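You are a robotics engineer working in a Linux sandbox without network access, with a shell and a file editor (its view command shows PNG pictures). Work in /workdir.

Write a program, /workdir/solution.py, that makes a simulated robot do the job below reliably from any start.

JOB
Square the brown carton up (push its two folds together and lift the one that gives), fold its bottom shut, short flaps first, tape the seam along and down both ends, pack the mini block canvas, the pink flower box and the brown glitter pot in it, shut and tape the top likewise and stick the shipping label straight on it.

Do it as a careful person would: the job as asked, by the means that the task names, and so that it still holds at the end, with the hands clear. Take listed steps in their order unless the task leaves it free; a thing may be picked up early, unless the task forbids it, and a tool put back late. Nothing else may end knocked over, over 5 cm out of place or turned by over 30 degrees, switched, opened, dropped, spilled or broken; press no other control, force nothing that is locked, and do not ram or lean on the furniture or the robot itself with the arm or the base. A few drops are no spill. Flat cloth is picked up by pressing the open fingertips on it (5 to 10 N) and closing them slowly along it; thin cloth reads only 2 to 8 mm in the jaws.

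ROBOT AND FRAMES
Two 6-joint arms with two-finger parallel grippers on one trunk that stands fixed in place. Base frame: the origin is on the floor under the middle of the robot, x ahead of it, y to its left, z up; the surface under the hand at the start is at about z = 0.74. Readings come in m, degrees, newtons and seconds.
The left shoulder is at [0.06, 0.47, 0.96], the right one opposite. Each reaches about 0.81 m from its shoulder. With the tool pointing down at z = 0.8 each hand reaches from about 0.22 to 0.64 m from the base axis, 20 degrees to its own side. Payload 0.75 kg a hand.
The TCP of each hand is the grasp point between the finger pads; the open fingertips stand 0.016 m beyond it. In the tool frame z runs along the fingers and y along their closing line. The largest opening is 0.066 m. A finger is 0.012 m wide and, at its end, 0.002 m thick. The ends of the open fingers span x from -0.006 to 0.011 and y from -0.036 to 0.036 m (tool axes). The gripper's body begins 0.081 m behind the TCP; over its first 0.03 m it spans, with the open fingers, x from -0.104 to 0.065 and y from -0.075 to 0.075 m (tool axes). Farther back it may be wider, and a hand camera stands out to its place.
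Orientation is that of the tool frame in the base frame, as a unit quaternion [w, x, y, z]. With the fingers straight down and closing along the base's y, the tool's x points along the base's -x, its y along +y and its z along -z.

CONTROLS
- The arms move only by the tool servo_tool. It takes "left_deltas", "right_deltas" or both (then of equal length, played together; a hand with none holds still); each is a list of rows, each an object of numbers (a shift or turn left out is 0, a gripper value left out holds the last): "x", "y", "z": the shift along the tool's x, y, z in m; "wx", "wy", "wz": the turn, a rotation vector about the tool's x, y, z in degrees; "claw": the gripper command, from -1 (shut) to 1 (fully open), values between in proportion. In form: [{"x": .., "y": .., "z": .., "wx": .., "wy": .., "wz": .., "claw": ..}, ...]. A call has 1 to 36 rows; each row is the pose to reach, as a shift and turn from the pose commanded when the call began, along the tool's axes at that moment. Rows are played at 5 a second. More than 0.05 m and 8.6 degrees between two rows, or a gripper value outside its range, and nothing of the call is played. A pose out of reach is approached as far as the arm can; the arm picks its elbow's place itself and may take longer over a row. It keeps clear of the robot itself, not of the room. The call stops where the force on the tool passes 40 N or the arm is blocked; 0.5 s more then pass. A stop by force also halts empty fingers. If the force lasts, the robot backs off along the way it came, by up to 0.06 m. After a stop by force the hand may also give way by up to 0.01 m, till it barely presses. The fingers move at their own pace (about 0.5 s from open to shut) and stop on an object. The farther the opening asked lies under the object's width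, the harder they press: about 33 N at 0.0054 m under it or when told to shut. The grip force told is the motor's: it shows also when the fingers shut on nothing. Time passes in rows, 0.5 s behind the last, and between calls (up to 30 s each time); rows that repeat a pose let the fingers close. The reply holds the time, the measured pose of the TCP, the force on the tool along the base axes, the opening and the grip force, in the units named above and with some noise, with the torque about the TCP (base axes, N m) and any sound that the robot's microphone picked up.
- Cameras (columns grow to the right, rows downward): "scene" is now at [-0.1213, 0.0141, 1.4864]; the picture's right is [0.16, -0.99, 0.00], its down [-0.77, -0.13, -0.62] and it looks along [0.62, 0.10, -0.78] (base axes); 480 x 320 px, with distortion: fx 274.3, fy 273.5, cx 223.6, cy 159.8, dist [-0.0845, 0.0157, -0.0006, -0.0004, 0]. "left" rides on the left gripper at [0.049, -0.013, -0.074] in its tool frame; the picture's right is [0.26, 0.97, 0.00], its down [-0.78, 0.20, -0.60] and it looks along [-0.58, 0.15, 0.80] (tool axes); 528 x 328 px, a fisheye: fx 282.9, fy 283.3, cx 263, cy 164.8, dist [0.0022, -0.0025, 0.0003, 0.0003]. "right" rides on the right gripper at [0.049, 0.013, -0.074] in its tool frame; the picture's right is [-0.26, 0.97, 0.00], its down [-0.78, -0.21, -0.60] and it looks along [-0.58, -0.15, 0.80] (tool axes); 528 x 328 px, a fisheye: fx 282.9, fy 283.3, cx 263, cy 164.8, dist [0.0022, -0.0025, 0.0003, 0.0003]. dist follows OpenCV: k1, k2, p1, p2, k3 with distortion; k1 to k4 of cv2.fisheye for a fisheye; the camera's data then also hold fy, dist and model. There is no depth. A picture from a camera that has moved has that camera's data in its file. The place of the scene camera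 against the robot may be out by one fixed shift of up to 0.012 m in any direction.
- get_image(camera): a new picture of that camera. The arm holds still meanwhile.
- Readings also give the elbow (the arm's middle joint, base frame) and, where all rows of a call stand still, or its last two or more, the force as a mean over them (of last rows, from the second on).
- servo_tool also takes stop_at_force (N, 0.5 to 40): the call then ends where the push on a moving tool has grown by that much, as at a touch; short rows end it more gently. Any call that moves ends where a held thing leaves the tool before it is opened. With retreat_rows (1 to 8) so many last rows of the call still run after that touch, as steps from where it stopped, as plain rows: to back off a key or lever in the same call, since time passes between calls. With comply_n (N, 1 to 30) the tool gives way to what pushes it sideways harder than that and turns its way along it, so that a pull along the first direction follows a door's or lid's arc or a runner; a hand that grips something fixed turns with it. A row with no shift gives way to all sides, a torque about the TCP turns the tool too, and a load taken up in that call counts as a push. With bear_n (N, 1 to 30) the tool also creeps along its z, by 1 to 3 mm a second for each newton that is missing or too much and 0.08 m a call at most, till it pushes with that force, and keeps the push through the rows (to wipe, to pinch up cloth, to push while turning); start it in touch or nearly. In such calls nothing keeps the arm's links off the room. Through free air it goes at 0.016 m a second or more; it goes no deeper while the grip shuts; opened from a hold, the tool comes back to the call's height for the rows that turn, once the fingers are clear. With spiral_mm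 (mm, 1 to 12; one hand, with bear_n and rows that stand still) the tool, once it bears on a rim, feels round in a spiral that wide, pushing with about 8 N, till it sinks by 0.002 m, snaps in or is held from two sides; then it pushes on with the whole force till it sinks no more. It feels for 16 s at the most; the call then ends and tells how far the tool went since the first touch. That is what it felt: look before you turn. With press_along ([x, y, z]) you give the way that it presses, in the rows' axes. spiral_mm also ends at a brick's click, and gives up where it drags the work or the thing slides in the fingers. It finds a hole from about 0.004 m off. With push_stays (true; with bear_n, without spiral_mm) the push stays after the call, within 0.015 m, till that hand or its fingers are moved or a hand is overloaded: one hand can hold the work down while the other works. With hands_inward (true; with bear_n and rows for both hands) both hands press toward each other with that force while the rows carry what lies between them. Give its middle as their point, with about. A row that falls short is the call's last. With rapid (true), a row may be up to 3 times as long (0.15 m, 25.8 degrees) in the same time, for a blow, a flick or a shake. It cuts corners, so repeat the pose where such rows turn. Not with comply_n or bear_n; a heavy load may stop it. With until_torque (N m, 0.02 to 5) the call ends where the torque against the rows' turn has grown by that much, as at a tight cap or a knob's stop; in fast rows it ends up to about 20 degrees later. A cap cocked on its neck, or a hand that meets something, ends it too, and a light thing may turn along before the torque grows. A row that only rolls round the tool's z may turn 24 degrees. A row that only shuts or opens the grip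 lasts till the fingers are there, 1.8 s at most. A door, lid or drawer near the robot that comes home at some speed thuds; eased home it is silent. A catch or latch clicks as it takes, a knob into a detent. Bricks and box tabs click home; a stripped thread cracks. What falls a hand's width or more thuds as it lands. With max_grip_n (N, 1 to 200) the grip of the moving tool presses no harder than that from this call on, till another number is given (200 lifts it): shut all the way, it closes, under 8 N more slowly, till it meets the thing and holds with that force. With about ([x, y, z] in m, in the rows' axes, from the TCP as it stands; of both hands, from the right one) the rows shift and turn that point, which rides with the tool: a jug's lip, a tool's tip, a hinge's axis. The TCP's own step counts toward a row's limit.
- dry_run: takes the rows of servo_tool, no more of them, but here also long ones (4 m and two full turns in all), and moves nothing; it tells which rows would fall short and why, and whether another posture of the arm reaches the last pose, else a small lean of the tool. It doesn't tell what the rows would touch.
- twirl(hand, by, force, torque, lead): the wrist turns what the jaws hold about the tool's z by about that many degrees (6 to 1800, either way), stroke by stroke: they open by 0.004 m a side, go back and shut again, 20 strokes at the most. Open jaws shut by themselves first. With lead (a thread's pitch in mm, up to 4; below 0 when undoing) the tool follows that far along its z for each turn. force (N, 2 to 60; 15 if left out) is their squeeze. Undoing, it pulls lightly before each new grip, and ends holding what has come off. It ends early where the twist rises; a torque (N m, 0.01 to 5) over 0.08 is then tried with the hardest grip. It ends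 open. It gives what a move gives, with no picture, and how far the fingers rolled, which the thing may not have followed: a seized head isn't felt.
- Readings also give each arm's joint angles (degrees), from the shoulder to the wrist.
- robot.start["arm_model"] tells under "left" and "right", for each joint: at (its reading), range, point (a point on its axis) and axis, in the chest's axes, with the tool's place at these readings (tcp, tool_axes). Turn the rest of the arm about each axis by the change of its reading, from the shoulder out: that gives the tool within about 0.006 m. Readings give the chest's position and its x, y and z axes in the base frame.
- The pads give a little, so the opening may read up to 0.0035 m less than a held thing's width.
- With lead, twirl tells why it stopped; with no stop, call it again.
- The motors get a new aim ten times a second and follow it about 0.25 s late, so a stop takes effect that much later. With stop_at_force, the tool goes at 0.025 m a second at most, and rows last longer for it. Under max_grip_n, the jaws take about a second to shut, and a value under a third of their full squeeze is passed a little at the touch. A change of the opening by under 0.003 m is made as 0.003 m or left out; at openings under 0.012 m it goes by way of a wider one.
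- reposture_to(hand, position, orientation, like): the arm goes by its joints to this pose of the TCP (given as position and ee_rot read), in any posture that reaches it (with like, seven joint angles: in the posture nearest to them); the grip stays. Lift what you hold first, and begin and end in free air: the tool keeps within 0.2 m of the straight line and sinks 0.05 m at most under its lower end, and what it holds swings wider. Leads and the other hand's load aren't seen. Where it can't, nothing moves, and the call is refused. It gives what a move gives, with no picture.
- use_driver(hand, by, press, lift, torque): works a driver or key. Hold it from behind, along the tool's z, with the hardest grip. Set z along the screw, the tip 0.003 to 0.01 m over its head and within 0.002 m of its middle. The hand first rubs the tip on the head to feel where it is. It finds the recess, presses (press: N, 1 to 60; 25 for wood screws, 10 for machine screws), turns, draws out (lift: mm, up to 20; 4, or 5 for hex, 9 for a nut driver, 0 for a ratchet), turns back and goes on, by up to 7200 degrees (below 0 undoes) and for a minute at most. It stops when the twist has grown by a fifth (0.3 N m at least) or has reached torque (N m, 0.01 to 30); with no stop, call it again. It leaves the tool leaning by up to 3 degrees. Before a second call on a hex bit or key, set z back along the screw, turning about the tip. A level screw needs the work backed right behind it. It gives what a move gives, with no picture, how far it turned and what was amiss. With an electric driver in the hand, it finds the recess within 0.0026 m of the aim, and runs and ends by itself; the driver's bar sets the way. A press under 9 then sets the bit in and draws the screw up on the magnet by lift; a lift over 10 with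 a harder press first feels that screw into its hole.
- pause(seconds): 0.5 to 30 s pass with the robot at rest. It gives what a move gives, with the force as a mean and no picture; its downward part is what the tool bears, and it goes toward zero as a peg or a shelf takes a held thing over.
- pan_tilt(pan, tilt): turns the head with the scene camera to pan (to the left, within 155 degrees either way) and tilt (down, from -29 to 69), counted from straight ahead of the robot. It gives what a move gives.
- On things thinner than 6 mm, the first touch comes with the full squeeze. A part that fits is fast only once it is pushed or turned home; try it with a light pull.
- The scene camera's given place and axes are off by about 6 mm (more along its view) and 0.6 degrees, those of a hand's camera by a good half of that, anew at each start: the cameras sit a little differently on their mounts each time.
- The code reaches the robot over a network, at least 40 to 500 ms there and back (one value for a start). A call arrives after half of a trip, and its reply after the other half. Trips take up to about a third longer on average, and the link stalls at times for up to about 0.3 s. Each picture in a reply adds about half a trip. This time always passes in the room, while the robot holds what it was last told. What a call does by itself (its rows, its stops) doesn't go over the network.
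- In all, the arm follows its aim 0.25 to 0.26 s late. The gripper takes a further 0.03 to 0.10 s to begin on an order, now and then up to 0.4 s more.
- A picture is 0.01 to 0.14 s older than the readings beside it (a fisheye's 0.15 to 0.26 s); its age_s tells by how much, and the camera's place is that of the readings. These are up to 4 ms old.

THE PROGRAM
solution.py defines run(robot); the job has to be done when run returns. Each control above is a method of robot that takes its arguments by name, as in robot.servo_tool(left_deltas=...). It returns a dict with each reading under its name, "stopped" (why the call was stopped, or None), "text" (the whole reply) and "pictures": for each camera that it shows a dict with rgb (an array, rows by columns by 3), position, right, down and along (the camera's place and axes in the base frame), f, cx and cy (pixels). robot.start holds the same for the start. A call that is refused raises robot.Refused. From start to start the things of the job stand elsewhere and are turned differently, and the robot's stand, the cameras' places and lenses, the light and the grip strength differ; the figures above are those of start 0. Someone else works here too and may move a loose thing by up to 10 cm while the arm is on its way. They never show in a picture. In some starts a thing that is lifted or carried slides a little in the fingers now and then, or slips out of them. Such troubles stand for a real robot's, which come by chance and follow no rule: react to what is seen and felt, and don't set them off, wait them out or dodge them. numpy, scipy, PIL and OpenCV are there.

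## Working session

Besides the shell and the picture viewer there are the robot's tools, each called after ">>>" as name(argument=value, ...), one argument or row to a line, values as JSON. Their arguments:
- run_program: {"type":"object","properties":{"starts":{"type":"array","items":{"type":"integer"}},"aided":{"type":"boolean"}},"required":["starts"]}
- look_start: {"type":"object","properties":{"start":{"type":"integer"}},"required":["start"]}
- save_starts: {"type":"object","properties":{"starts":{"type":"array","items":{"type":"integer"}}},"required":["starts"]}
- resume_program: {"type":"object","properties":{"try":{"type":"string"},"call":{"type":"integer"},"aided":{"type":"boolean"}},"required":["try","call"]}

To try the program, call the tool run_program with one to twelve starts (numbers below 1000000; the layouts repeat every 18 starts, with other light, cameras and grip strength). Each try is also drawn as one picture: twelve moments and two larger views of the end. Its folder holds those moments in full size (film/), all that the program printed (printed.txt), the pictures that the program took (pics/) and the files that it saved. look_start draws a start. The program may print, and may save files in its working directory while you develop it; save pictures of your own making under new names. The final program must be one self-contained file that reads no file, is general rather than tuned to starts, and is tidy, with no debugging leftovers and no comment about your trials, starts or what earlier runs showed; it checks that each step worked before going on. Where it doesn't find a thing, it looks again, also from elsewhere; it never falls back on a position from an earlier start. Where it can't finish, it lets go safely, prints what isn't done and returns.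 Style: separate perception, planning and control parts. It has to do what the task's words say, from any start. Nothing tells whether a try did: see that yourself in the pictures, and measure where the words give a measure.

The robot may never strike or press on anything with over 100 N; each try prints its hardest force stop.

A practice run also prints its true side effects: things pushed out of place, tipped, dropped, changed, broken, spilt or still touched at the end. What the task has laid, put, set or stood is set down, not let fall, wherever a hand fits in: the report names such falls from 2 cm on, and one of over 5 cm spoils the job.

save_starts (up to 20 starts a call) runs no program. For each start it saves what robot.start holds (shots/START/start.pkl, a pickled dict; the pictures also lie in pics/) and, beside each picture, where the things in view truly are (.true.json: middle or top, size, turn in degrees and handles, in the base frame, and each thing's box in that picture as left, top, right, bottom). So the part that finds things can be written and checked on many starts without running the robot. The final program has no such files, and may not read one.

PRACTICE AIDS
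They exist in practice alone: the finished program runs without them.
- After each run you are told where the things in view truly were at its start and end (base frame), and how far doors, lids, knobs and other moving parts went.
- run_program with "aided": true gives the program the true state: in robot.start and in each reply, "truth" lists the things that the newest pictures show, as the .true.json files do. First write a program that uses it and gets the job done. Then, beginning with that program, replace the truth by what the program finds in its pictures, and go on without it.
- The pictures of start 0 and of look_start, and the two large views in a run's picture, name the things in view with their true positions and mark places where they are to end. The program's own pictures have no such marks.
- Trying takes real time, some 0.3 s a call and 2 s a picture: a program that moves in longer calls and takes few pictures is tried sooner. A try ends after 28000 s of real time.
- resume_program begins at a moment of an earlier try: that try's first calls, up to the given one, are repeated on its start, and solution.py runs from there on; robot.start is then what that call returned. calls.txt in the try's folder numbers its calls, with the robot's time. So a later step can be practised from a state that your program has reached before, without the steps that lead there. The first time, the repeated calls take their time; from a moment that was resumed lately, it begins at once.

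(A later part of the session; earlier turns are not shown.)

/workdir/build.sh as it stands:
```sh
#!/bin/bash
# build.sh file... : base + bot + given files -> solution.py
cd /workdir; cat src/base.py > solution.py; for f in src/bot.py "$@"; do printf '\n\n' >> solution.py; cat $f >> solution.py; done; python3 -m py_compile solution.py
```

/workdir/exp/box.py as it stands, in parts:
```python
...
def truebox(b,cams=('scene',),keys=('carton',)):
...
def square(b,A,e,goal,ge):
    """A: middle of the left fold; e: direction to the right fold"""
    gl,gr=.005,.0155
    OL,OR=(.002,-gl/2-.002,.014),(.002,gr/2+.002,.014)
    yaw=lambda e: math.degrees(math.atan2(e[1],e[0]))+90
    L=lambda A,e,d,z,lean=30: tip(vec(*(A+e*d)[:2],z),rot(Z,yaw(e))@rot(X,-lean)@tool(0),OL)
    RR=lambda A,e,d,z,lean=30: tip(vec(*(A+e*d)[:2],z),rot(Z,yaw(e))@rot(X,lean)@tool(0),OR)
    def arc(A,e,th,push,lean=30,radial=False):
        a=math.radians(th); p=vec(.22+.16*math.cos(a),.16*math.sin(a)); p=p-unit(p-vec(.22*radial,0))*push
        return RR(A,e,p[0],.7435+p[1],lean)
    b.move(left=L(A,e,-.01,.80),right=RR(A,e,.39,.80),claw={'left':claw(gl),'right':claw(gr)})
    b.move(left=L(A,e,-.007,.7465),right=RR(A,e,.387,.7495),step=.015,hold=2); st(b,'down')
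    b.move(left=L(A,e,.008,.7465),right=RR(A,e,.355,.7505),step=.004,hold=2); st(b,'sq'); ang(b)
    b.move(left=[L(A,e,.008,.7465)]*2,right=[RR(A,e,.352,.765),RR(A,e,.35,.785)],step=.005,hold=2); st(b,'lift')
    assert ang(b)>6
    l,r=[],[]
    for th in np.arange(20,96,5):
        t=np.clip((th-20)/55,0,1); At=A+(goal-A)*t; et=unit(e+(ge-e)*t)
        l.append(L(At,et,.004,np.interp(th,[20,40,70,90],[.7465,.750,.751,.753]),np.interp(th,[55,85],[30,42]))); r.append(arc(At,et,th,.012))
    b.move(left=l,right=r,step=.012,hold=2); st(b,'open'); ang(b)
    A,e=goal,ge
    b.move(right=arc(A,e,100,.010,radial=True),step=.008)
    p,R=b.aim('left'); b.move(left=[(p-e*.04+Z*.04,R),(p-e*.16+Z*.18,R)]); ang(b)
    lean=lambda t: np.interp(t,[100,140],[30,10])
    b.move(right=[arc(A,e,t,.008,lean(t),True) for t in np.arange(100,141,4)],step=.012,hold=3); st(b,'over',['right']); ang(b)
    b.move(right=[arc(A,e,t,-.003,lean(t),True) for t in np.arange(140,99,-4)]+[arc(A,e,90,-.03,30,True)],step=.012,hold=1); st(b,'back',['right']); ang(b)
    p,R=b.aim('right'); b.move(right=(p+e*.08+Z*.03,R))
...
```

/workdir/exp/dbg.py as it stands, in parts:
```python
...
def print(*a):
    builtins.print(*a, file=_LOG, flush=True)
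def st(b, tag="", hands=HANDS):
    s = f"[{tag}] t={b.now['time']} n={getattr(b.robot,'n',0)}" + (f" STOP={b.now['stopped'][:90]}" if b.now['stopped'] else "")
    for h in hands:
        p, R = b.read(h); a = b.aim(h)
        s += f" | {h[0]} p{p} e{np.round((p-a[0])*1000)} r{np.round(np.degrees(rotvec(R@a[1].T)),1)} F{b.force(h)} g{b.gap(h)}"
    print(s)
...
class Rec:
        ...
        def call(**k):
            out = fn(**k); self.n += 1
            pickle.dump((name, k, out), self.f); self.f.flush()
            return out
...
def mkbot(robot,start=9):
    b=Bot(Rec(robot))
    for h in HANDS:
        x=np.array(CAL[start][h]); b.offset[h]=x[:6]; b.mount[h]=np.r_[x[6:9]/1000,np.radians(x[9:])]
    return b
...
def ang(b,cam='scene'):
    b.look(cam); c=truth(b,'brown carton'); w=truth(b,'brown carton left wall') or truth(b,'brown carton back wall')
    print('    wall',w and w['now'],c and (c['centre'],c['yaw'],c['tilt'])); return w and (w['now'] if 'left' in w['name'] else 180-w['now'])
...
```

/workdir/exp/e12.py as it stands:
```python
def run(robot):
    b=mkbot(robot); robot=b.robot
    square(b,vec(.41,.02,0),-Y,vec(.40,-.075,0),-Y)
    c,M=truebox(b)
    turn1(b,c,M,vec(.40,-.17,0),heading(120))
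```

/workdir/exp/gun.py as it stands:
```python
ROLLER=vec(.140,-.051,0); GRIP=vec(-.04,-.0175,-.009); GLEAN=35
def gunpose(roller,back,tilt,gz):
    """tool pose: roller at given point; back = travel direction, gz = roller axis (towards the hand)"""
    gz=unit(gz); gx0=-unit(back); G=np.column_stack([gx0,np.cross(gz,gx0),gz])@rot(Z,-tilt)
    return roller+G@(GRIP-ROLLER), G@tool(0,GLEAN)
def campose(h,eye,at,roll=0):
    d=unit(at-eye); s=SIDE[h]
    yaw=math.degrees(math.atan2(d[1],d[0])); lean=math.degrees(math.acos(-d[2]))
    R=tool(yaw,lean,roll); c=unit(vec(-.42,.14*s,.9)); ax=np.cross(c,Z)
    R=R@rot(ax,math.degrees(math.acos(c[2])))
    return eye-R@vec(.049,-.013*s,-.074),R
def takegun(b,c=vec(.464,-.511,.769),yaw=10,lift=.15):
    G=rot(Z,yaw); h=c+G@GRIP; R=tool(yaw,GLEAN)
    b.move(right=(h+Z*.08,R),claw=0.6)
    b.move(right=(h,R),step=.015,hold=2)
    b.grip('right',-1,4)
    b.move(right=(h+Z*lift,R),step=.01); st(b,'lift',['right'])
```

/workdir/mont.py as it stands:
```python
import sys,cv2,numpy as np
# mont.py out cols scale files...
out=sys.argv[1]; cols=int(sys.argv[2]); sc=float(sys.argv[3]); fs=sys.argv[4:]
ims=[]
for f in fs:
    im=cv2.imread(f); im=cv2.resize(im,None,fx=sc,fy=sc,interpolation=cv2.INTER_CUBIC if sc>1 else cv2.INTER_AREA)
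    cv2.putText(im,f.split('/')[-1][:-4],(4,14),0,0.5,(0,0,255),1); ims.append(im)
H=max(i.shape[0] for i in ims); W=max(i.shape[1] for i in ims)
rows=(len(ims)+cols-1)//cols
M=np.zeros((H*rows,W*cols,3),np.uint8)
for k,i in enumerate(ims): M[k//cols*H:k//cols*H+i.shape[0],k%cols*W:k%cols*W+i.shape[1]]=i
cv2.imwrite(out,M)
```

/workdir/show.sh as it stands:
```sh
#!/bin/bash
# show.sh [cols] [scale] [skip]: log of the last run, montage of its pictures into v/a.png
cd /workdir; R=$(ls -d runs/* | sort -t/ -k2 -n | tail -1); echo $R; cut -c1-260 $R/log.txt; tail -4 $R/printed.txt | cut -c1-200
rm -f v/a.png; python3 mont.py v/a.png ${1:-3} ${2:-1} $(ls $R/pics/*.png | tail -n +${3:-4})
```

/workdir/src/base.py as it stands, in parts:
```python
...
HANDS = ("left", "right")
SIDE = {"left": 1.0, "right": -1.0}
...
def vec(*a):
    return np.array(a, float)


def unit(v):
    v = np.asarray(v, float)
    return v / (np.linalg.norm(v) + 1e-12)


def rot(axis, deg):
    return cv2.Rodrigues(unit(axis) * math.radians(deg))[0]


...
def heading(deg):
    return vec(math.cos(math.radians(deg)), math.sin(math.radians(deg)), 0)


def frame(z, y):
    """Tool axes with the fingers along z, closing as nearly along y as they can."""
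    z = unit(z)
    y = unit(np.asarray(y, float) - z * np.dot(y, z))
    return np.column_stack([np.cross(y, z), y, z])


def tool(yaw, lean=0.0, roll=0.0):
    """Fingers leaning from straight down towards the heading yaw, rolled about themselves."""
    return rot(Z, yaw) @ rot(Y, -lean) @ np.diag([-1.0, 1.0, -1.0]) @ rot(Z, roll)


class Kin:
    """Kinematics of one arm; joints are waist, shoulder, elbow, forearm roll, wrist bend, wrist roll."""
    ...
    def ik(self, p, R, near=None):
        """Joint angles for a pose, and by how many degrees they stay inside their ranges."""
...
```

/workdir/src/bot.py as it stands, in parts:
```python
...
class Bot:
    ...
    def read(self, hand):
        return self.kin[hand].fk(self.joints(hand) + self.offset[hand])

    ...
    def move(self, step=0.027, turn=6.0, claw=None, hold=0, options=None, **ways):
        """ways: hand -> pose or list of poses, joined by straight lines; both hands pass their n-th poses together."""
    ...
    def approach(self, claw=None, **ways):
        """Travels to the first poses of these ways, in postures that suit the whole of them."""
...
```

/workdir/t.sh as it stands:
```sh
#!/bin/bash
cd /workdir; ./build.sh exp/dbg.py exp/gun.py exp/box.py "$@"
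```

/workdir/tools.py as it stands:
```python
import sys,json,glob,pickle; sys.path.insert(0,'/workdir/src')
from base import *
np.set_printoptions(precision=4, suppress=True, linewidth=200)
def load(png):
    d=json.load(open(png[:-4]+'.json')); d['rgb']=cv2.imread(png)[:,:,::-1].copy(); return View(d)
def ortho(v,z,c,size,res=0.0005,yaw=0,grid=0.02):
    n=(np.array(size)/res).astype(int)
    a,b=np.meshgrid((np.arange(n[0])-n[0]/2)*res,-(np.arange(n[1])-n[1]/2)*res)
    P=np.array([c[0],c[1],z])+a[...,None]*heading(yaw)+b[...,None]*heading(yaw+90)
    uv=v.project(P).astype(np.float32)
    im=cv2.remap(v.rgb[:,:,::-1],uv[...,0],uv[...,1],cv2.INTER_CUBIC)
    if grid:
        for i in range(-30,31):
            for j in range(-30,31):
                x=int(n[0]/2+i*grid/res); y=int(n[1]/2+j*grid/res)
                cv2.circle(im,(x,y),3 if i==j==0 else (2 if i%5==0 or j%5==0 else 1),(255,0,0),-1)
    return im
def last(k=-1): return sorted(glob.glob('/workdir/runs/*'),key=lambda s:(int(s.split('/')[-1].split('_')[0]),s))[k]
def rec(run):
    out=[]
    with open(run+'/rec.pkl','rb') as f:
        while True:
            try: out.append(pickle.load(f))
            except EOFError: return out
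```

>>> run_program(
  starts=[9],
  aided=true,
)

```text
start 9: the program ran to its end; ended at 53 s after 30 calls; force stops 1, the hardest at 40 N; side effects: none; picture: runs/026_start9/film.png
truly, at the start (base frame, m): brown carton middle [0.435, -0.09, 0.742], turned -90.0 degrees; mini block canvas middle [0.35, 0.1, 0.757], turned -87.0 degrees; brown carton inside top [0.385, -0.09, 0.823], turned -90.0 degrees; pink flower box middle [0.408, 0.21, 0.757], turned -159.0 degrees; brown glitter pot middle [0.517, 0.065, 0.76], turned 143.0 degrees; shipping label middle [0.545, 0.175, 0.815], turned -90.0 degrees; label feeder middle [0.571, 0.175, 0.777], turned -90.0 degrees; brown carton left bottom flap middle [0.343, -0.06, 0.748], turned to 0.0 degrees (shut 90.0, open 0.0); brown carton back bottom flap middle [0.339, -0.25, 0.751], turned to 0.0 degrees (shut 90.0, open 0.0); brown carton front bottom flap middle [0.339, -0.09, 0.742], turned to 0.0 degrees (shut 90.0, open 0.0); brown carton left wall middle [0.435, -0.06, 0.748], turned to 2.0 degrees (shut 90.0, open 0.0); brown carton back wall middle [0.435, -0.25, 0.751], turned to 178.0 degrees (shut 90.0, open 0.0); brown carton left top flap middle [0.527, -0.06, 0.748], turned to 0.0 degrees (shut 90.0, open 0.0); brown carton front top flap middle [0.531, -0.09, 0.742], turned to 0.0 degrees (shut 90.0, open 0.0); brown carton back top flap middle [0.531, -0.25, 0.751], turned to 0.0 degrees (shut 90.0, open 0.0)
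truly, at the end (base frame, m): brown carton middle [0.437, -0.028, 0.763], turned -97.0 degrees; mini block canvas middle [0.35, 0.1, 0.757], turned -87.0 degrees; brown carton inside top [0.385, -0.037, 0.843], turned -97.0 degrees; pink flower box middle [0.408, 0.21, 0.757], turned -159.0 degrees; brown glitter pot middle [0.518, 0.082, 0.76], turned 142.0 degrees; shipping label middle [0.545, 0.175, 0.815], turned -90.0 degrees; brown carton left bottom flap middle [0.349, 0.011, 0.794], turned to 0.2 degrees (shut 90.0, open 0.0); brown carton front bottom flap middle [0.341, -0.016, 0.763], turned to 0.8 degrees (shut 90.0, open 0.0); brown carton left wall middle [0.44, 0.0, 0.794], turned to 15.3 degrees (shut 90.0, open 0.0); brown carton back top flap middle [0.511, -0.199, 0.779], turned to 0.0 degrees (shut 90.0, open 0.0); brown carton right top flap middle [0.504, -0.227, 0.748], turned to 0.3 degrees (shut 90.0, open 0.0); brown carton back wall middle [0.416, -0.187, 0.779], turned to 164.7 degrees (shut 90.0, open 0.0); brown carton right wall middle [0.412, -0.215, 0.748], turned to 15.3 degrees (shut 90.0, open 0.0); brown carton back bottom flap middle [0.32, -0.175, 0.778], turned to 0.1 degrees (shut 90.0, open 0.0); red tape gun middle [0.464, -0.511, 0.769], turned 10.0 degrees; brown carton left top flap middle [0.532, -0.012, 0.794], turned to 0.0 degrees (shut 90.0, open 0.0)
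truly, parts that move: brown carton left bottom flap turns from 90 (shut) to 0 (open) degrees: 0 at the start, 0 to 0.2 on the way, 0.2 at the end; brown carton back bottom flap turns from 90 (shut) to 0 (open) degrees: 0 at the start, 0 to 0.1 on the way, 0.1 at the end; brown carton front bottom flap turns from 90 (shut) to 0 (open) degrees: 0 at the start, 0 to 0.8 on the way, 0.8 at the end; brown carton left wall turns from 90 (shut) to 0 (open) degrees: 2 at the start, 2 to 71.2 on the way, 15.3 at the end; brown carton back wall turns from 90 (shut) to 0 (open) degrees: 178 at the start, 108.8 to 178 on the way, 164.7 at the end; brown carton left top flap turns from 90 (shut) to 0 (open) degrees: 0 at the start, 0 to 0 on the way, 0 at the end; brown carton front top flap turns from 90 (shut) to 0 (open) degrees: 0 at the start, 0 to 0.2 on the way, 0.2 at the end; brown carton back top flap turns from 90 (shut) to 0 (open) degrees: 0 at the start, 0 to 0 on the way, 0 at the end
```

```bash
cd /workdir && ./show.sh 4 0.8 4
```

```text
runs/026_start9
[down] t=5.5 n=2 | l p[0.413 0.037 0.758] e[ 1. -1.  2.] r[0.  0.3 0.3] F[-9.4  9.7  9.5] g0.0057 | r p[ 0.41  -0.384  0.758] e[-2. -2.  2.] r[ 0.   0.2 -0.2] F[-9.6 -1.5 11.3] g0.0154
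[sq] t=8.1 n=3 | l p[0.418 0.032 0.758] e[6. 9. 2.] r[0.5 0.7 0.5] F[-15.8  22.2  14.7] g0.0042 | r p[ 0.414 -0.376  0.758] e[  2. -25.   0.] r[-0.5  0.3 -2.6] F[-10.1 -15.7  11.6] g0.0145
    wall 2.0 ([0.437, -0.09, 0.742], -90.0, 0)
[lift] t=10.9 n=5 | l p[0.418 0.032 0.758] e[6. 9. 1.] r[0.5 0.7 0.6] F[-15.2  22.9  15.9] g0.0034 | r p[ 0.418 -0.371  0.79 ] e[  6. -25.  -2.] r[-1.1 -0.5 -2.6] F[  2.8 -11.8  -6.1] g0.0143
    wall 13.4 ([0.438, -0.089, 0.742], -89.0, 0)
[open] t=13.8 n=7 STOP=stopped in row 10 (left hand): the force on the tool passed its limit at 40 N (the reading | l p[0.432 0.012 0.759] e[0. 0. 0.] r[0. 0. 0.] F[ 7.  -5.4 -0.7] g0.0048 | r p[ 0.411 -0.38   0.862] e[0. 0. 0.] r[0. 0. 0.] F[ 1.4 -1.6  4.4] g
    wall 5.4 ([0.446, -0.109, 0.77], -93.0, 14)
    wall 17.0 ([0.437, -0.028, 0.763], -97.0, 11)
[over] t=23.7 n=12 | r p[ 0.401 -0.189  0.853] e[-1.  2. -0.] r[-0.  -0.1  0.4] F[-6.3 -4.9  1.5] g0.0158
    wall 17.0 ([0.437, -0.028, 0.763], -97.0, 11)
[back] t=27.9 n=14 | r p[ 0.402 -0.31   0.94 ] e[ 0.  1. -1.] r[ 0.4  0.1 -0.2] F[ 2.5  0.7 -6.5] g0.0158
    wall 17.0 ([0.437, -0.028, 0.763], -97.0, 11)
    box [ 0.428 -0.092  0.75 ] a [0.071 0.544 0.836] u [ 0.992 -0.13  -0.   ] res 0.0583  bBf=0 btf=0 bw=163 fBf=1 ftf=0 lBf=0 ltf=0 lw=17 []
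[appr] t=35.1 n=18 | l p[0.452 0.086 0.902] e[ 1.  3. -1.] r[-0.2  0.4  0.3] F[-9.5  3.6  2.4] g0.0658 | r p[ 0.406 -0.267  0.903] e[ 0.  0. -0.] r[ 0.1  0.1 -0. ] F[1.3 0.  3.2] g0.0658
[hug] t=38.9 n=20 | l p[0.443 0.024 0.841] e[-0.  2. -2.] r[ 0.   0.5 -0.1] F[-9.   7.7  5. ] g0.0658 | r p[ 0.414 -0.204  0.844] e[1. 2. 1.] r[-0.1 -0.2  0.3] F[-5.8 -3.3  3.7] g0.0658
    box [ 0.426 -0.101  0.761] a [0.155 0.685 0.712] u [ 0.988 -0.1   -0.119] res 0.0651  bBf=0 btf=0 bw=163 fBf=1 ftf=0 lBf=0 ltf=0 lw=17 rBf=1 []
[lift] t=40.5 n=22 | l p[0.444 0.023 0.872] e[ 1.  2. -1.] r[-0.3  0.2  0. ] F[11.3 -7.3 -7.8] g0.0658 | r p[ 0.414 -0.203  0.876] e[0. 2. 2.] r[ 0.3 -0.3  0.2] F[ 6.7  1.8 -8.2] g0.0658
    box [ 0.426 -0.101  0.761] a [0.155 0.685 0.712] u [ 0.988 -0.1   -0.119] res 0.0651  bBf=0 btf=0 bw=163 fBf=1 ftf=0 lBf=0 ltf=0 lw=17 rBf=1 []
[turned] t=47.2 n=24 | l p[ 0.356 -0.061  0.905] e[ 1.  1. -1.] r[-0.4  0.3  0.1] F[-3.4  8.   3.4] g0.0658 | r p[ 0.47  -0.26   0.906] e[-1.  2.  1.] r[0.2 0.2 0.4] F[-10.7   0.7   3.8] g0.0658
    box [ 0.426 -0.101  0.761] a [0.155 0.685 0.712] u [ 0.988 -0.1   -0.119] res 0.0651  bBf=0 btf=0 bw=163 fBf=1 ftf=0 lBf=0 ltf=0 lw=17 rBf=1 []
[set] t=49.6 n=26 | l p[ 0.357 -0.064  0.874] e[ 2. -1. -2.] r[-0.1  0.6  0.1] F[-4.4  6.   6.7] g0.0658 | r p[ 0.471 -0.26   0.875] e[ 0.  2. -0.] r[0.1 0.2 0.3] F[-8.6 -1.   3.8] g0.0658
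    box [ 0.426 -0.101  0.759] a [0.157 0.676 0.72 ] u [ 0.987 -0.097 -0.125] res 0.0669  bBf=0 btf=0 bw=164 fBf=1 ftf=0 lBf=0 ltf=0 lw=16 rBf=1 []
[free] t=52.4 n=29 | l p[0.322 0.001 0.906] e[3. 1. 1.] r[-0.5  0.1  0.2] F[ 4.3 -8.1 -7.1] g0.0658 | r p[ 0.506 -0.324  0.904] e[-1.  1. -2.] r[0.3 0.2 0.2] F[-12.2   1.9   5.1] g0.0658
    box [ 0.426 -0.101  0.759] a [0.157 0.676 0.72 ] u [ 0.987 -0.097 -0.125] res 0.0669  bBf=0 btf=0 bw=165 fBf=1 ftf=0 lBf=0 ltf=0 lw=15 rBf=1 []
```

```bash
cd /workdir && python3 - <<'EOF'
s=open('/workdir/exp/box.py').read()
s=s.replace("np.interp(th,[20,40,70,90],[.7465,.750,.751,.753])","np.interp(th,[20,30,80,95],[.750,.759,.759,.754])")
s=s.replace("t=np.clip((th-20)/55,0,1)","t=np.clip((th-30)/50,0,1)")
s=s.replace("st(b,'open'); ang(b)","st(b,'open')\n    assert ang(b)>70")
open('/workdir/exp/box.py','w').write(s)
EOF
./t.sh exp/e12.py
```

```text
(no output)
```

>>> run_program(
  starts=[9],
  aided=true,
)

```text
start 9: the program ran to its end; ended at 53 s after 30 calls; force stops 0; side effects: none; picture: runs/027_start9/film.png
truly, at the start (base frame, m): brown carton middle [0.435, -0.09, 0.742], turned -90.0 degrees; mini block canvas middle [0.35, 0.1, 0.757], turned -87.0 degrees; brown carton inside top [0.385, -0.09, 0.823], turned -90.0 degrees; pink flower box middle [0.408, 0.21, 0.757], turned -159.0 degrees; brown glitter pot middle [0.517, 0.065, 0.76], turned 143.0 degrees; shipping label middle [0.545, 0.175, 0.815], turned -90.0 degrees; label feeder middle [0.571, 0.175, 0.777], turned -90.0 degrees; brown carton left bottom flap middle [0.343, -0.06, 0.748], turned to 0.0 degrees (shut 90.0, open 0.0); brown carton back bottom flap middle [0.339, -0.25, 0.751], turned to 0.0 degrees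 (shut 90.0, open 0.0); brown carton front bottom flap middle [0.339, -0.09, 0.742], turned to 0.0 degrees (shut 90.0, open 0.0); brown carton left wall middle [0.435, -0.06, 0.748], turned to 2.0 degrees (shut 90.0, open 0.0); brown carton back wall middle [0.435, -0.25, 0.751], turned to 178.0 degrees (shut 90.0, open 0.0); brown carton left top flap middle [0.527, -0.06, 0.748], turned to 0.0 degrees (shut 90.0, open 0.0); brown carton front top flap middle [0.531, -0.09, 0.742], turned to 0.0 degrees (shut 90.0, open 0.0); brown carton back top flap middle [0.531, -0.25, 0.751], turned to 0.0 degrees (shut 90.0, open 0.0)
truly, at the end (base frame, m): brown carton middle [0.43, -0.147, 0.742], turned -63.0 degrees; mini block canvas middle [0.35, 0.1, 0.757], turned -87.0 degrees; brown carton inside top [0.386, -0.17, 0.823], turned -63.0 degrees; pink flower box middle [0.408, 0.21, 0.757], turned -159.0 degrees; brown glitter pot middle [0.517, 0.065, 0.76], turned 143.0 degrees; shipping label middle [0.545, 0.175, 0.815], turned -90.0 degrees; brown carton right wall middle [0.486, -0.258, 0.822], turned to 81.1 degrees (shut 90.0, open 0.0); brown carton left wall middle [0.385, -0.058, 0.823], turned to 81.1 degrees (shut 90.0, open 0.0); brown carton left bottom flap middle [0.302, -0.101, 0.823], turned to 0.0 degrees (shut 90.0, open 0.0); brown carton right bottom flap middle [0.404, -0.3, 0.822], turned to -0.0 degrees (shut 90.0, open 0.0); brown carton right top flap middle [0.569, -0.216, 0.822], turned to -0.0 degrees (shut 90.0, open 0.0); brown carton back wall middle [0.441, -0.169, 0.904], turned to 98.9 degrees (shut 90.0, open 0.0); brown carton left top flap middle [0.467, -0.016, 0.823], turned to 0.0 degrees (shut 90.0, open 0.0); brown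 carton back bottom flap middle [0.355, -0.213, 0.904], turned to 0.0 degrees (shut 90.0, open 0.0); brown carton back top flap middle [0.527, -0.125, 0.904], turned to 0.0 degrees (shut 90.0, open 0.0); red tape gun middle [0.464, -0.511, 0.769], turned 10.0 degrees
truly, parts that move: brown carton left bottom flap turns from 90 (shut) to 0 (open) degrees: 0 at the start, 0 to 0 on the way, 0 at the end; brown carton back bottom flap turns from 90 (shut) to 0 (open) degrees: 0 at the start, 0 to 0 on the way, 0 at the end; brown carton front bottom flap turns from 90 (shut) to 0 (open) degrees: 0 at the start, 0 to 0.8 on the way, 0.8 at the end; brown carton left wall turns from 90 (shut) to 0 (open) degrees: 2 at the start, 2 to 135 on the way, 81.1 at the end; brown carton back wall turns from 90 (shut) to 0 (open) degrees: 178 at the start, 45 to 178 on the way, 98.9 at the end; brown carton left top flap turns from 90 (shut) to 0 (open) degrees: 0 at the start, 0 to 0 on the way, 0 at the end; brown carton front top flap turns from 90 (shut) to 0 (open) degrees: 0 at the start, 0 to 0.3 on the way, 0.3 at the end; brown carton back top flap turns from 90 (shut) to 0 (open) degrees: 0 at the start, 0 to 0 on the way, 0 at the end
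```

```bash
cd /workdir && ./show.sh 4 0.8 4
```

```text
runs/027_start9
[down] t=5.5 n=2 | l p[0.413 0.037 0.758] e[ 1. -1.  2.] r[0.  0.3 0.3] F[-9.4  9.7  9.5] g0.0057 | r p[ 0.41  -0.384  0.758] e[-2. -2.  2.] r[ 0.   0.2 -0.2] F[-9.6 -1.5 11.3] g0.0154
[sq] t=8.1 n=3 | l p[0.418 0.032 0.758] e[6. 9. 2.] r[0.5 0.7 0.5] F[-15.8  22.2  14.7] g0.0042 | r p[ 0.414 -0.376  0.758] e[  2. -25.   0.] r[-0.5  0.3 -2.6] F[-10.1 -15.7  11.6] g0.0145
    wall 2.0 ([0.437, -0.09, 0.742], -90.0, 0)
[lift] t=10.9 n=5 | l p[0.418 0.032 0.758] e[6. 9. 1.] r[0.5 0.7 0.6] F[-15.2  22.9  15.9] g0.0034 | r p[ 0.418 -0.371  0.79 ] e[  6. -25.  -2.] r[-1.1 -0.5 -2.6] F[  2.8 -11.8  -6.1] g0.0143
    wall 13.4 ([0.438, -0.089, 0.742], -89.0, 0)
[open] t=16.6 n=7 | l p[ 0.419 -0.051  0.757] e[17. 15. -4.] r[0.7 0.2 1.9] F[-3.9 14.9  6. ] g0.0051 | r p[ 0.408 -0.296  0.911] e[ 6. -9.  9.] r[ 0.8 -1.  -1.8] F[ -8.9 -10.8  19.6] g0.0162
    wall 94.5 ([0.434, -0.179, 0.744], -92.0, 1)
    wall 99.1 ([0.432, -0.179, 0.742], -90.0, 1)
[over] t=24.3 n=12 | r p[ 0.415 -0.195  0.871] e[13. -5. 18.] r[ 1.1 -1.9 -0.9] F[ -9.5 -12.   26.1] g0.0153
    wall 135.0 ([0.43, -0.186, 0.742], -90.0, 0)
[back] t=28.4 n=14 | r p[ 0.401 -0.311  0.939] e[-1. -1. -2.] r[-0.2  0.3 -0.1] F[ 1.4  1.1 -6.5] g0.0158
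    wall 82.1 ([0.418, -0.182, 0.742], -90.0, 0)
    box [ 0.418 -0.195  0.822] a [0.005 0.999 0.04 ] u [ 1.    -0.005 -0.005] res 0.0095  bBf=0 btf=0 bw=98 lBf=0 ltf=0 lw=82 rBf=-0 rw=82 []
[appr] t=35.2 n=18 | l p[ 0.416 -0.016  0.901] e[-4.  2. -2.] r[0.  0.4 0.1] F[-8.3  6.5  2.8] g0.0658 | r p[ 0.416 -0.372  0.902] e[-2. -1. -1.] r[-0.3  0.4  0.1] F[0.6 1.1 2.6] g0.0658
[hug] t=39.0 n=20 | l p[ 0.421 -0.077  0.841] e[ 2.  3. -2.] r[ 0.1  0.4 -0. ] F[-9.  11.3  6.1] g0.0658 | r p[ 0.417 -0.312  0.841] e[-1. -3. -2.] r[-0.2  0.4 -0.1] F[ 6.9 -3.4 -7.7] g0.0658
    box [ 0.417 -0.2    0.843] a [0.018 1.    0.001] u [ 0.999 -0.018 -0.031] res 0.0326  bBf=0 btf=0 bw=122 fBf=1 ftf=0 lBf=0 ltf=0 lw=58 rBf=-0 []
[lift] t=40.5 n=22 | l p[ 0.42  -0.078  0.874] e[2. 2. 1.] r[-0.1  0.   0. ] F[10.7 -9.6 -8.9] g0.0658 | r p[ 0.417 -0.312  0.873] e[-1. -2. -1.] r[-0.2 -0.1 -0.4] F[ 7.1 -1.6 -7.7] g0.0658
    box [ 0.417 -0.19   0.842] a [0.019 1.    0.012] u [ 0.999 -0.019 -0.034] res 0.0336  bBf=0 btf=0 bw=123 fBf=1 ftf=0 lBf=0 ltf=0 lw=57 rBf=-0 []
[turned] t=47.3 n=24 | l p[ 0.366 -0.056  0.908] e[11.  6.  2.] r[-0.1 -0.2  1.5] F[0.7 4.4 6.3] g0.0654 | r p[ 0.477 -0.281  0.906] e[  7. -18.   0.] r[ 0.5  0.2 -2.7] F[-7.6 -6.5  4.5] g0.066
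    box [ 0.437 -0.16   0.853] a [-0.466  0.873 -0.145] u [ 0.882  0.47  -0.006] res 0.0191  bBf=0 btf=0 bw=109 fBf=1 ftf=0 lBf=0 ltf=0 lw=71 rBf=-0 []
[set] t=49.7 n=26 | l p[ 0.364 -0.06   0.884] e[8. 2. 8.] r[-1.1 -0.2  1.2] F[-8.4 19.3 14.7] g0.0643 | r p[ 0.483 -0.29   0.876] e[ 12. -28.   1.] r[ 0.2  0.3 -3.7] F[ -4.2 -10.4   7.3] g0.066
    box [ 0.441 -0.165  0.839] a [-0.471  0.88  -0.064] u [ 0.882  0.471 -0.01 ] res 0.0129  bBf=0 btf=0 bw=102 fBf=1 ftf=0 lBf=0 ltf=0 lw=78 rBf=-0 []
[free] t=52.6 n=29 | l p[ 0.32  -0.001  0.907] e[ 0. -1.  2.] r[-0.4  0.1 -0. ] F[ 3.5 -7.6 -8.3] g0.0658 | r p[ 0.505 -0.326  0.901] e[-2. -2. -4.] r[-0.2  0.4 -0.1] F[-13.4   0.9   5. ] g0.0658
    box [ 0.436 -0.158  0.821] a [-0.451  0.89   0.074] u [ 0.892  0.453 -0.008] res 0.0086  bBf=0 btf=0 bw=99 fBf=1 ftf=0 lBf=0 ltf=0 lw=81 rBf=-0 []
```

```bash
cd /workdir && python3 - <<'EOF'
from tools import *
r=[x for x in rec('runs/027_start9') if x[0]!='note']
for i in (17,21,23):
    print(i,r[i][0])
    for t in r[i][2].get('truth',[]):
        if 'wall' in t['name'] or t['name']=='brown carton': print({k:v for k,v in t.items() if k not in('box','moves','shut_open','handles')})
EOF
```

```text
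17 get_image
{'name': 'brown carton', 'centre': [0.418, -0.182, 0.742], 'size': [0.22, 0.111, 0.004], 'yaw': -90.0, 'tilt': 0, 'foot_top_z': [0.74, 0.743]}
{'name': 'brown carton right wall', 'centre': [0.418, -0.305, 0.823], 'axis': [-1.0, 0.01, 0.0], 'pivot': [0.418, -0.292, 0.743], 'now': 82.0}
{'name': 'brown carton back wall', 'centre': [0.418, -0.204, 0.904], 'axis': [-1.0, 0.01, 0.0], 'pivot': [0.418, -0.314, 0.902], 'now': 98.0}
{'name': 'brown carton left wall', 'centre': [0.419, -0.081, 0.823], 'axis': [-1.0, 0.01, 0.0], 'pivot': [0.419, -0.094, 0.902], 'now': 82.0}
21 get_image
{'name': 'brown carton', 'centre': [0.418, -0.176, 0.771], 'size': [0.22, 0.111, 0.004], 'yaw': -91.0, 'tilt': 15, 'foot_top_z': [0.74, 0.801]}
{'name': 'brown carton left wall', 'centre': [0.418, -0.091, 0.82], 'axis': [-1.0, 0.01, 0.0], 'pivot': [0.418, -0.117, 0.896], 'now': 57.5}
{'name': 'brown carton back wall', 'centre': [0.417, -0.222, 0.927], 'axis': [-1.0, 0.01, 0.0], 'pivot': [0.416, -0.329, 0.954], 'now': 122.5}
23 get_image
{'name': 'brown carton', 'centre': [0.418, -0.164, 0.77], 'size': [0.22, 0.111, 0.004], 'yaw': -91.0, 'tilt': 15, 'foot_top_z': [0.74, 0.801]}
{'name': 'brown carton left wall', 'centre': [0.419, -0.081, 0.82], 'axis': [-1.0, 0.01, 0.0], 'pivot': [0.418, -0.107, 0.895], 'now': 56.6}
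{'name': 'brown carton back wall', 'centre': [0.417, -0.213, 0.926], 'axis': [-1.0, 0.01, 0.0], 'pivot': [0.416, -0.32, 0.953], 'now': 123.4}
```

View /workdir/v/a.png

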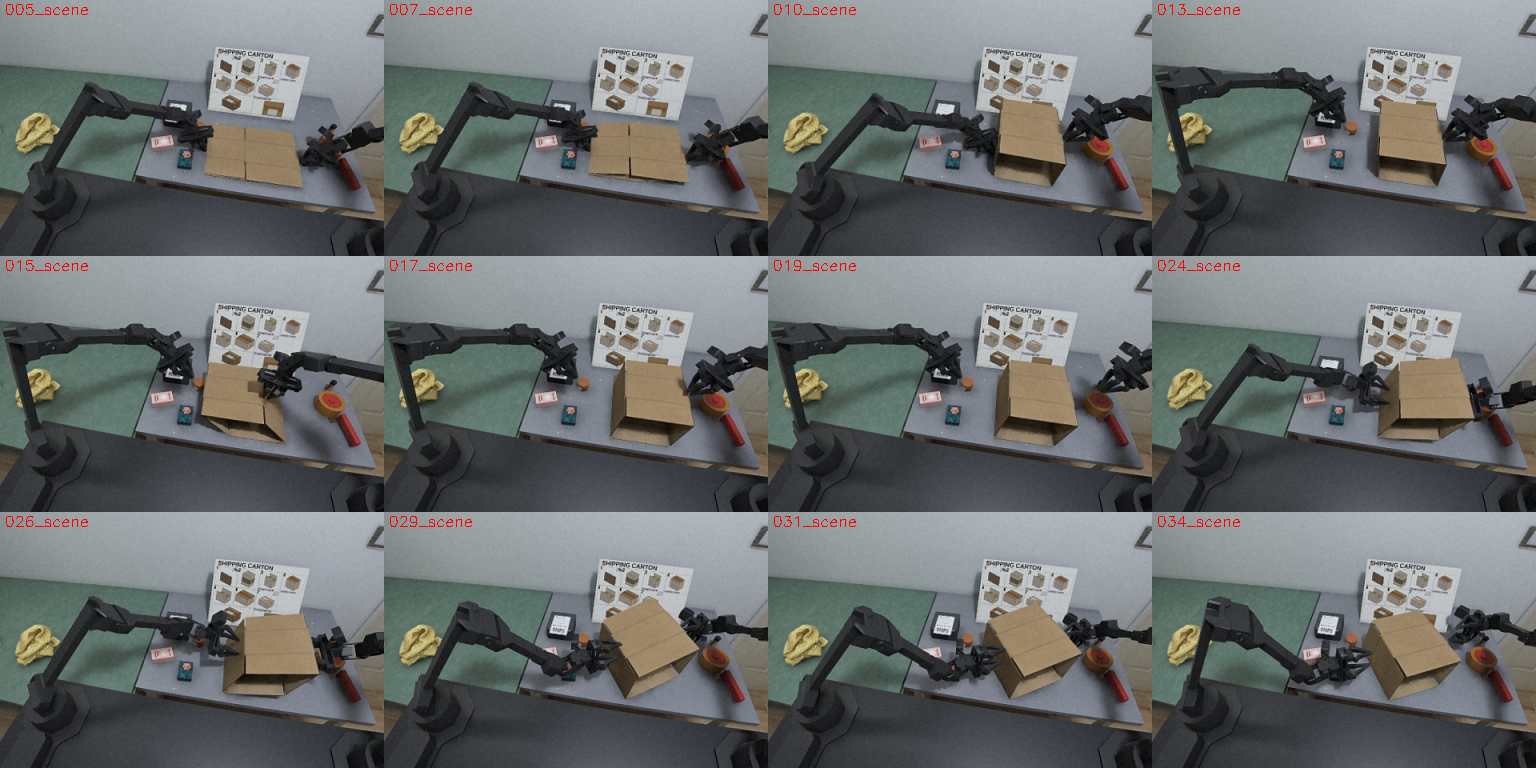

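```bash
cd /workdir && cat > exp/e13.py <<'EOF'
def hug(c,M,at,side,squeeze,x):
    """x: direction of the hand camera"""
    a=M[:,0]*side; R=frame(-a,np.cross(-a,x))
    return c+M@vec(0,*at)+a*(.1135-squeeze)-R@vec(.002,0,.016),R
def run(robot):
    b=mkbot(robot); robot=b.robot
    c,M=truebox(b); goal=vec(.40,-.17,0); ga=heading(110)
    a=unit(M[:,0]*vec(1,1,0)); M=np.column_stack([a,Z,np.cross(a,Z)]); c=vec(c[0],c[1]-.004,.8235)
    P=lambda c,M,sq: {h:hug(c,M,(.035,0),SIDE[h],sq,M[:,2]) for h in HANDS}
    dy=math.degrees(math.atan2(np.cross(a,ga)[2],a@ga)); S=.018
    way=[P(c+Z*.06,M,-.05),P(c,M,-.02),P(c,M,S)]
    for t in np.linspace(0,1,10):
        Mt=rot(Z,dy*t)@rot(a,90*t)@M; ct=c+(goal-c)*t; ct[2]=.74+.03+.0835*abs(Mt[2,1])+.1355*abs(Mt[2,2])
        way.append(P(ct,Mt,S))
    ct[2]=.8755; way+=[P(ct,Mt,S),P(ct,Mt,-.02),P(ct+Z*.03,Mt,-.06)]
    W=lambda i,j: {h:[w[h] for w in way[i:j]] for h in HANDS}
    b.approach(claw=1,**W(0,99)); st(b,'appr')
    b.move(**W(1,2),hold=1); b.move(**W(2,3),step=.006,hold=2); st(b,'hug'); truebox(b)
    b.move(**W(3,4),step=.01); st(b,'lift'); truebox(b)
    b.call('pause',seconds=5); truebox(b)
    b.move(**W(4,8),step=.02,turn=5,hold=2); st(b,'half'); truebox(b)
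    b.move(**W(8,13),step=.02,turn=5,hold=2); st(b,'turned'); truebox(b)
    b.move(**W(13,14),step=.006,hold=2); st(b,'set'); truebox(b)
    b.move(**W(14,15),step=.008); b.move(**W(15,16)); st(b,'free')
    truebox(b)
EOF
./t.sh exp/e13.py; grep -n servo runs/027_start9/calls.txt | sed -n 8,12p
```

```text
12:12 24.3 s servo_tool
14:14 28.4 s servo_tool
16:16 30.2 s servo_tool
18:18 35.2 s servo_tool
19:19 36.7 s servo_tool
```

>>> resume_program(
  try="027_start9",
  call=16,
  aided=true,
)

```text
start 9: the program crashed; ended at 31 s after 1 calls; force stops 0; side effects: none; picture: runs/028_start9/film.png
truly, at the start (base frame, m): brown carton middle [0.435, -0.09, 0.742], turned -90.0 degrees; mini block canvas middle [0.35, 0.1, 0.757], turned -87.0 degrees; brown carton inside top [0.385, -0.09, 0.823], turned -90.0 degrees; pink flower box middle [0.408, 0.21, 0.757], turned -159.0 degrees; brown glitter pot middle [0.517, 0.065, 0.76], turned 143.0 degrees; shipping label middle [0.545, 0.175, 0.815], turned -90.0 degrees; label feeder middle [0.571, 0.175, 0.777], turned -90.0 degrees; brown carton left bottom flap middle [0.343, -0.06, 0.748], turned to 0.0 degrees (shut 90.0, open 0.0); brown carton back bottom flap middle [0.339, -0.25, 0.751], turned to 0.0 degrees (shut 90.0, open 0.0); brown carton front bottom flap middle [0.339, -0.09, 0.742], turned to 0.0 degrees (shut 90.0, open 0.0); brown carton left wall middle [0.435, -0.06, 0.748], turned to 2.0 degrees (shut 90.0, open 0.0); brown carton back wall middle [0.435, -0.25, 0.751], turned to 178.0 degrees (shut 90.0, open 0.0); brown carton left top flap middle [0.527, -0.06, 0.748], turned to 0.0 degrees (shut 90.0, open 0.0); brown carton front top flap middle [0.531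, -0.09, 0.742], turned to 0.0 degrees (shut 90.0, open 0.0); brown carton back top flap middle [0.531, -0.25, 0.751], turned to 0.0 degrees (shut 90.0, open 0.0)
truly, at the end (base frame, m): brown carton middle [0.418, -0.182, 0.742], turned -90.0 degrees; mini block canvas middle [0.35, 0.1, 0.757], turned -87.0 degrees; pink flower box middle [0.408, 0.21, 0.757], turned -159.0 degrees; brown glitter pot middle [0.517, 0.065, 0.76], turned 143.0 degrees; shipping label middle [0.545, 0.175, 0.815], turned -90.0 degrees; brown carton right wall middle [0.418, -0.305, 0.823], turned to 82.0 degrees (shut 90.0, open 0.0); brown carton right bottom flap middle [0.325, -0.304, 0.822], turned to -0.0 degrees (shut 90.0, open 0.0); brown carton back wall middle [0.418, -0.204, 0.904], turned to 98.0 degrees (shut 90.0, open 0.0); brown carton right top flap middle [0.51, -0.305, 0.822], turned to -0.0 degrees (shut 90.0, open 0.0); brown carton left wall middle [0.419, -0.081, 0.823], turned to 82.0 degrees (shut 90.0, open 0.0); brown carton back bottom flap middle [0.322, -0.204, 0.904], turned to 0.0 degrees (shut 90.0, open 0.0); brown carton left bottom flap middle [0.326, -0.081, 0.823], turned to 0.0 degrees (shut 90.0, open 0.0); brown carton back top flap middle [0.514, -0.205, 0.904], turned to 0.0 degrees (shut 90.0, open 0.0); brown carton left top flap middle [0.511, -0.082, 0.823], turned to 0.0 degrees (shut 90.0, open 0.0); red tape gun middle [0.464, -0.511, 0.769], turned 10.0 degrees; label feeder middle [0.571, 0.175, 0.777], turned -90.0 degrees
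truly, parts that move: brown carton left bottom flap turns from 90 (shut) to 0 (open) degrees: 0 at the start, 0 to 0 on the way, 0 at the end; brown carton back bottom flap turns from 90 (shut) to 0 (open) degrees: 0 at the start, 0 to 0 on the way, 0 at the end; brown carton front bottom flap turns from 90 (shut) to 0 (open) degrees: 0 at the start, 0 to 0.8 on the way, 0.8 at the end; brown carton left wall turns from 90 (shut) to 0 (open) degrees: 2 at the start, 2 to 135 on the way, 82 at the end; brown carton back wall turns from 90 (shut) to 0 (open) degrees: 178 at the start, 45 to 178 on the way, 98 at the end; brown carton left top flap turns from 90 (shut) to 0 (open) degrees: 0 at the start, 0 to 0 on the way, 0 at the end; brown carton front top flap turns from 90 (shut) to 0 (open) degrees: 0 at the start, 0 to 0.3 on the way, 0.3 at the end; brown carton back top flap turns from 90 (shut) to 0 (open) degrees: 0 at the start, 0 to 0 on the way, 0 at the end
Traceback (most recent call last):
  File "solution.py", line 521, in run
    b.approach(claw=1,**W(0,99)); st(b,'appr')
    ~~~~~~~~~~^^^^^^^^^^^^^^^^^^
  File "solution.py", line 344, in approach
    raise Unreachable(f"the {h} hand cannot go its way from {np.round(poses[0][0], 3)} ({margin:.0f})")
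<run_path>.Unreachable: the right hand cannot go its way from [ 0.415 -0.378  0.918] (-5)
```

```bash
cd /workdir && ./show.sh 4 0.8 4
```

```text
runs/028_start9
    box [ 0.418 -0.195  0.822] a [0.005 0.999 0.04 ] u [ 1.    -0.005 -0.005] res 0.0095  bBf=0 btf=0 bw=98 lBf=0 ltf=0 lw=82 rBf=-0 rw=82 []
    ~~~~~~~~~~^^^^^^^^^^^^^^^^^^
  File "solution.py", line 344, in approach
    raise Unreachable(f"the {h} hand cannot go its way from {np.round(poses[0][0], 3)} ({margin:.0f})")
<run_path>.Unreachable: the right hand cannot go its way from [ 0.415 -0.378  0.918] (-5)Traceback (most recent call last):
  File "/workdir/mont.py", line 8, in <module>
    H=max(i.shape[0] for i in ims); W=max(i.shape[1] for i in ims)
ValueError: max() iterable argument is empty
```

```bash
cd /workdir && cat > /tmp/x.py <<'EOF'
import sys; sys.path.insert(0,'/workdir')
from tools import *
K=Kin('right')
for yaw in (90,100,110,120):
  for c in ([.415,-.378,.918],[.415,-.31,.86],[.47,-.3,.9]):
    for roll in (90,0):
        q,m=K.ik(vec(*c),tool(yaw,90,roll)); print(yaw,c,roll,q.round(),round(m))
EOF
python3 /tmp/x.py
```

```text
90 [0.415, -0.378, 0.918] 90 [-17.  34. 115.  75.  99. -60.] 27
90 [0.415, -0.378, 0.918] 0 [ -17.   34.  115.   75.   99. -150.] 25
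90 [0.415, -0.31, 0.86] 90 [ -6.  43. 116.  84.  92. -69.] 27
90 [0.415, -0.31, 0.86] 0 [  -6.   43.  116.   84.   92. -159.] 16
90 [0.47, -0.3, 0.9] 90 [ -4.  41. 105.  87.  92. -56.] 29
90 [0.47, -0.3, 0.9] 0 [  -4.   41.  105.   87.   92. -146.] 29
100 [0.415, -0.378, 0.918] 90 [-15.  37. 107.  69. 104. -57.] 22
100 [0.415, -0.378, 0.918] 0 [ -15.   37.  107.   69.  104. -147.] 22
100 [0.415, -0.31, 0.86] 90 [ -5.  46. 108.  76.  97. -64.] 24
100 [0.415, -0.31, 0.86] 0 [  -5.   46.  108.   76.   97. -154.] 21
100 [0.47, -0.3, 0.9] 90 [ -3.  45.  95.  80.  99. -51.] 25
100 [0.47, -0.3, 0.9] 0 [  -3.   45.   95.   80.   99. -141.] 25
110 [0.415, -0.378, 0.918] 90 [-13.  41.  99.  64. 110. -55.] 16
110 [0.415, -0.378, 0.918] 0 [ -13.   41.   99.   64.  110. -145.] 16
110 [0.415, -0.31, 0.86] 90 [ -4.  49.  99.  70. 102. -60.] 21
110 [0.415, -0.31, 0.86] 0 [  -4.   49.   99.   70.  102. -150.] 21
110 [0.47, -0.3, 0.9] 90 [ -2.  49.  86.  74. 106. -47.] 20
110 [0.47, -0.3, 0.9] 0 [  -2.   49.   86.   74.  106. -137.] 20
120 [0.415, -0.378, 0.918] 90 [-10.  44.  91.  59. 117. -53.] 9
120 [0.415, -0.378, 0.918] 0 [ -10.   44.   91.   59.  117. -143.] 9
120 [0.415, -0.31, 0.86] 90 [ -2.  52.  91.  64. 109. -57.] 17
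120 [0.415, -0.31, 0.86] 0 [  -2.   52.   91.   64.  109. -147.] 17
120 [0.47, -0.3, 0.9] 90 [ -0.  54.  75.  70. 113. -43.] 13
120 [0.47, -0.3, 0.9] 0 [  -0.   54.   75.   70.  113. -133.] 13
```

```bash
cd /workdir && python3 - <<'EOF'
s=open('/workdir/exp/e13.py').read()
s=s.replace("R=frame(-a,np.cross(-a,x))","z=unit(-a+x*(.3 if side<0 else .1)); R=frame(z,np.cross(z,x))")
open('/workdir/exp/e13.py','w').write(s)
EOF
./t.sh exp/e13.py; python3 sim.py runs/027_start9 17
```

```text
WARN left [0.539 0.083 0.901] [ 39.  31.  95.   4.  -3. -29.] [ 39.  30.  95. -18.   1.  -1.] 39
ok 25 s
```

>>> resume_program(
  try="027_start9",
  call=16,
  aided=true,
)

```text
start 9: the program ran to its end; ended at 63 s after 19 calls; force stops 0; side effects: none; picture: runs/029_start9/film.png
truly, at the start (base frame, m): brown carton middle [0.435, -0.09, 0.742], turned -90.0 degrees; mini block canvas middle [0.35, 0.1, 0.757], turned -87.0 degrees; brown carton inside top [0.385, -0.09, 0.823], turned -90.0 degrees; pink flower box middle [0.408, 0.21, 0.757], turned -159.0 degrees; brown glitter pot middle [0.517, 0.065, 0.76], turned 143.0 degrees; shipping label middle [0.545, 0.175, 0.815], turned -90.0 degrees; label feeder middle [0.571, 0.175, 0.777], turned -90.0 degrees; brown carton left bottom flap middle [0.343, -0.06, 0.748], turned to 0.0 degrees (shut 90.0, open 0.0); brown carton back bottom flap middle [0.339, -0.25, 0.751], turned to 0.0 degrees (shut 90.0, open 0.0); brown carton front bottom flap middle [0.339, -0.09, 0.742], turned to 0.0 degrees (shut 90.0, open 0.0); brown carton left wall middle [0.435, -0.06, 0.748], turned to 2.0 degrees (shut 90.0, open 0.0); brown carton back wall middle [0.435, -0.25, 0.751], turned to 178.0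 degrees (shut 90.0, open 0.0); brown carton left top flap middle [0.527, -0.06, 0.748], turned to 0.0 degrees (shut 90.0, open 0.0); brown carton front top flap middle [0.531, -0.09, 0.742], turned to 0.0 degrees (shut 90.0, open 0.0); brown carton back top flap middle [0.531, -0.25, 0.751], turned to 0.0 degrees (shut 90.0, open 0.0)
truly, at the end (base frame, m): brown carton middle [0.332, -0.196, 0.876], turned -75.0 degrees; mini block canvas middle [0.35, 0.1, 0.757], turned -87.0 degrees; brown carton inside top [0.411, -0.175, 0.926], turned -75.0 degrees; pink flower box middle [0.408, 0.21, 0.757], turned -159.0 degrees; brown glitter pot middle [0.517, 0.065, 0.76], turned 143.0 degrees; shipping label middle [0.545, 0.175, 0.815], turned -90.0 degrees; brown carton left wall middle [0.38, -0.061, 0.876], turned to 93.7 degrees (shut 90.0, open 0.0); brown carton right wall middle [0.438, -0.277, 0.876], turned to 93.7 degrees (shut 90.0, open 0.0); brown carton right bottom flap middle [0.438, -0.277, 0.969], turned to -0.0 degrees (shut 90.0, open 0.0); brown carton left bottom flap middle [0.38, -0.061, 0.969], turned to 0.0 degrees (shut 90.0, open 0.0); brown carton left top flap middle [0.38, -0.061, 0.784], turned to 0.0 degrees (shut 90.0, open 0.0); brown carton right top flap middle [0.438, -0.277, 0.784], turned to -0.0 degrees (shut 90.0, open 0.0); brown carton back wall middle [0.487, -0.143, 0.876], turned to 86.3 degrees (shut 90.0, open 0.0); brown carton back bottom flap middle [0.487, -0.143, 0.973], turned to 0.0 degrees (shut 90.0, open 0.0); red tape gun middle [0.464, -0.511, 0.769], turned 10.0 degrees; brown carton front bottom flap middle [0.332, -0.195, 0.973], turned to 0.8 degrees (shut 90.0, open 0.0)
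truly, parts that move: brown carton left bottom flap turns from 90 (shut) to 0 (open) degrees: 0 at the start, 0 to 0 on the way, 0 at the end; brown carton back bottom flap turns from 90 (shut) to 0 (open) degrees: 0 at the start, 0 to 0 on the way, 0 at the end; brown carton front bottom flap turns from 90 (shut) to 0 (open) degrees: 0 at the start, 0 to 0.8 on the way, 0.8 at the end; brown carton left wall turns from 90 (shut) to 0 (open) degrees: 2 at the start, 2 to 96.7 on the way, 93.7 at the end; brown carton back wall turns from 90 (shut) to 0 (open) degrees: 178 at the start, 83.3 to 178 on the way, 86.3 at the end; brown carton left top flap turns from 90 (shut) to 0 (open) degrees: 0 at the start, 0 to 0 on the way, 0 at the end; brown carton front top flap turns from 90 (shut) to 0 (open) degrees: 0 at the start, -0.3 to 0.3 on the way, 0 at the end; brown carton back top flap turns from 90 (shut) to 0 (open) degrees: 0 at the start, 0 to 0.9 on the way, 0.5 at the end
```

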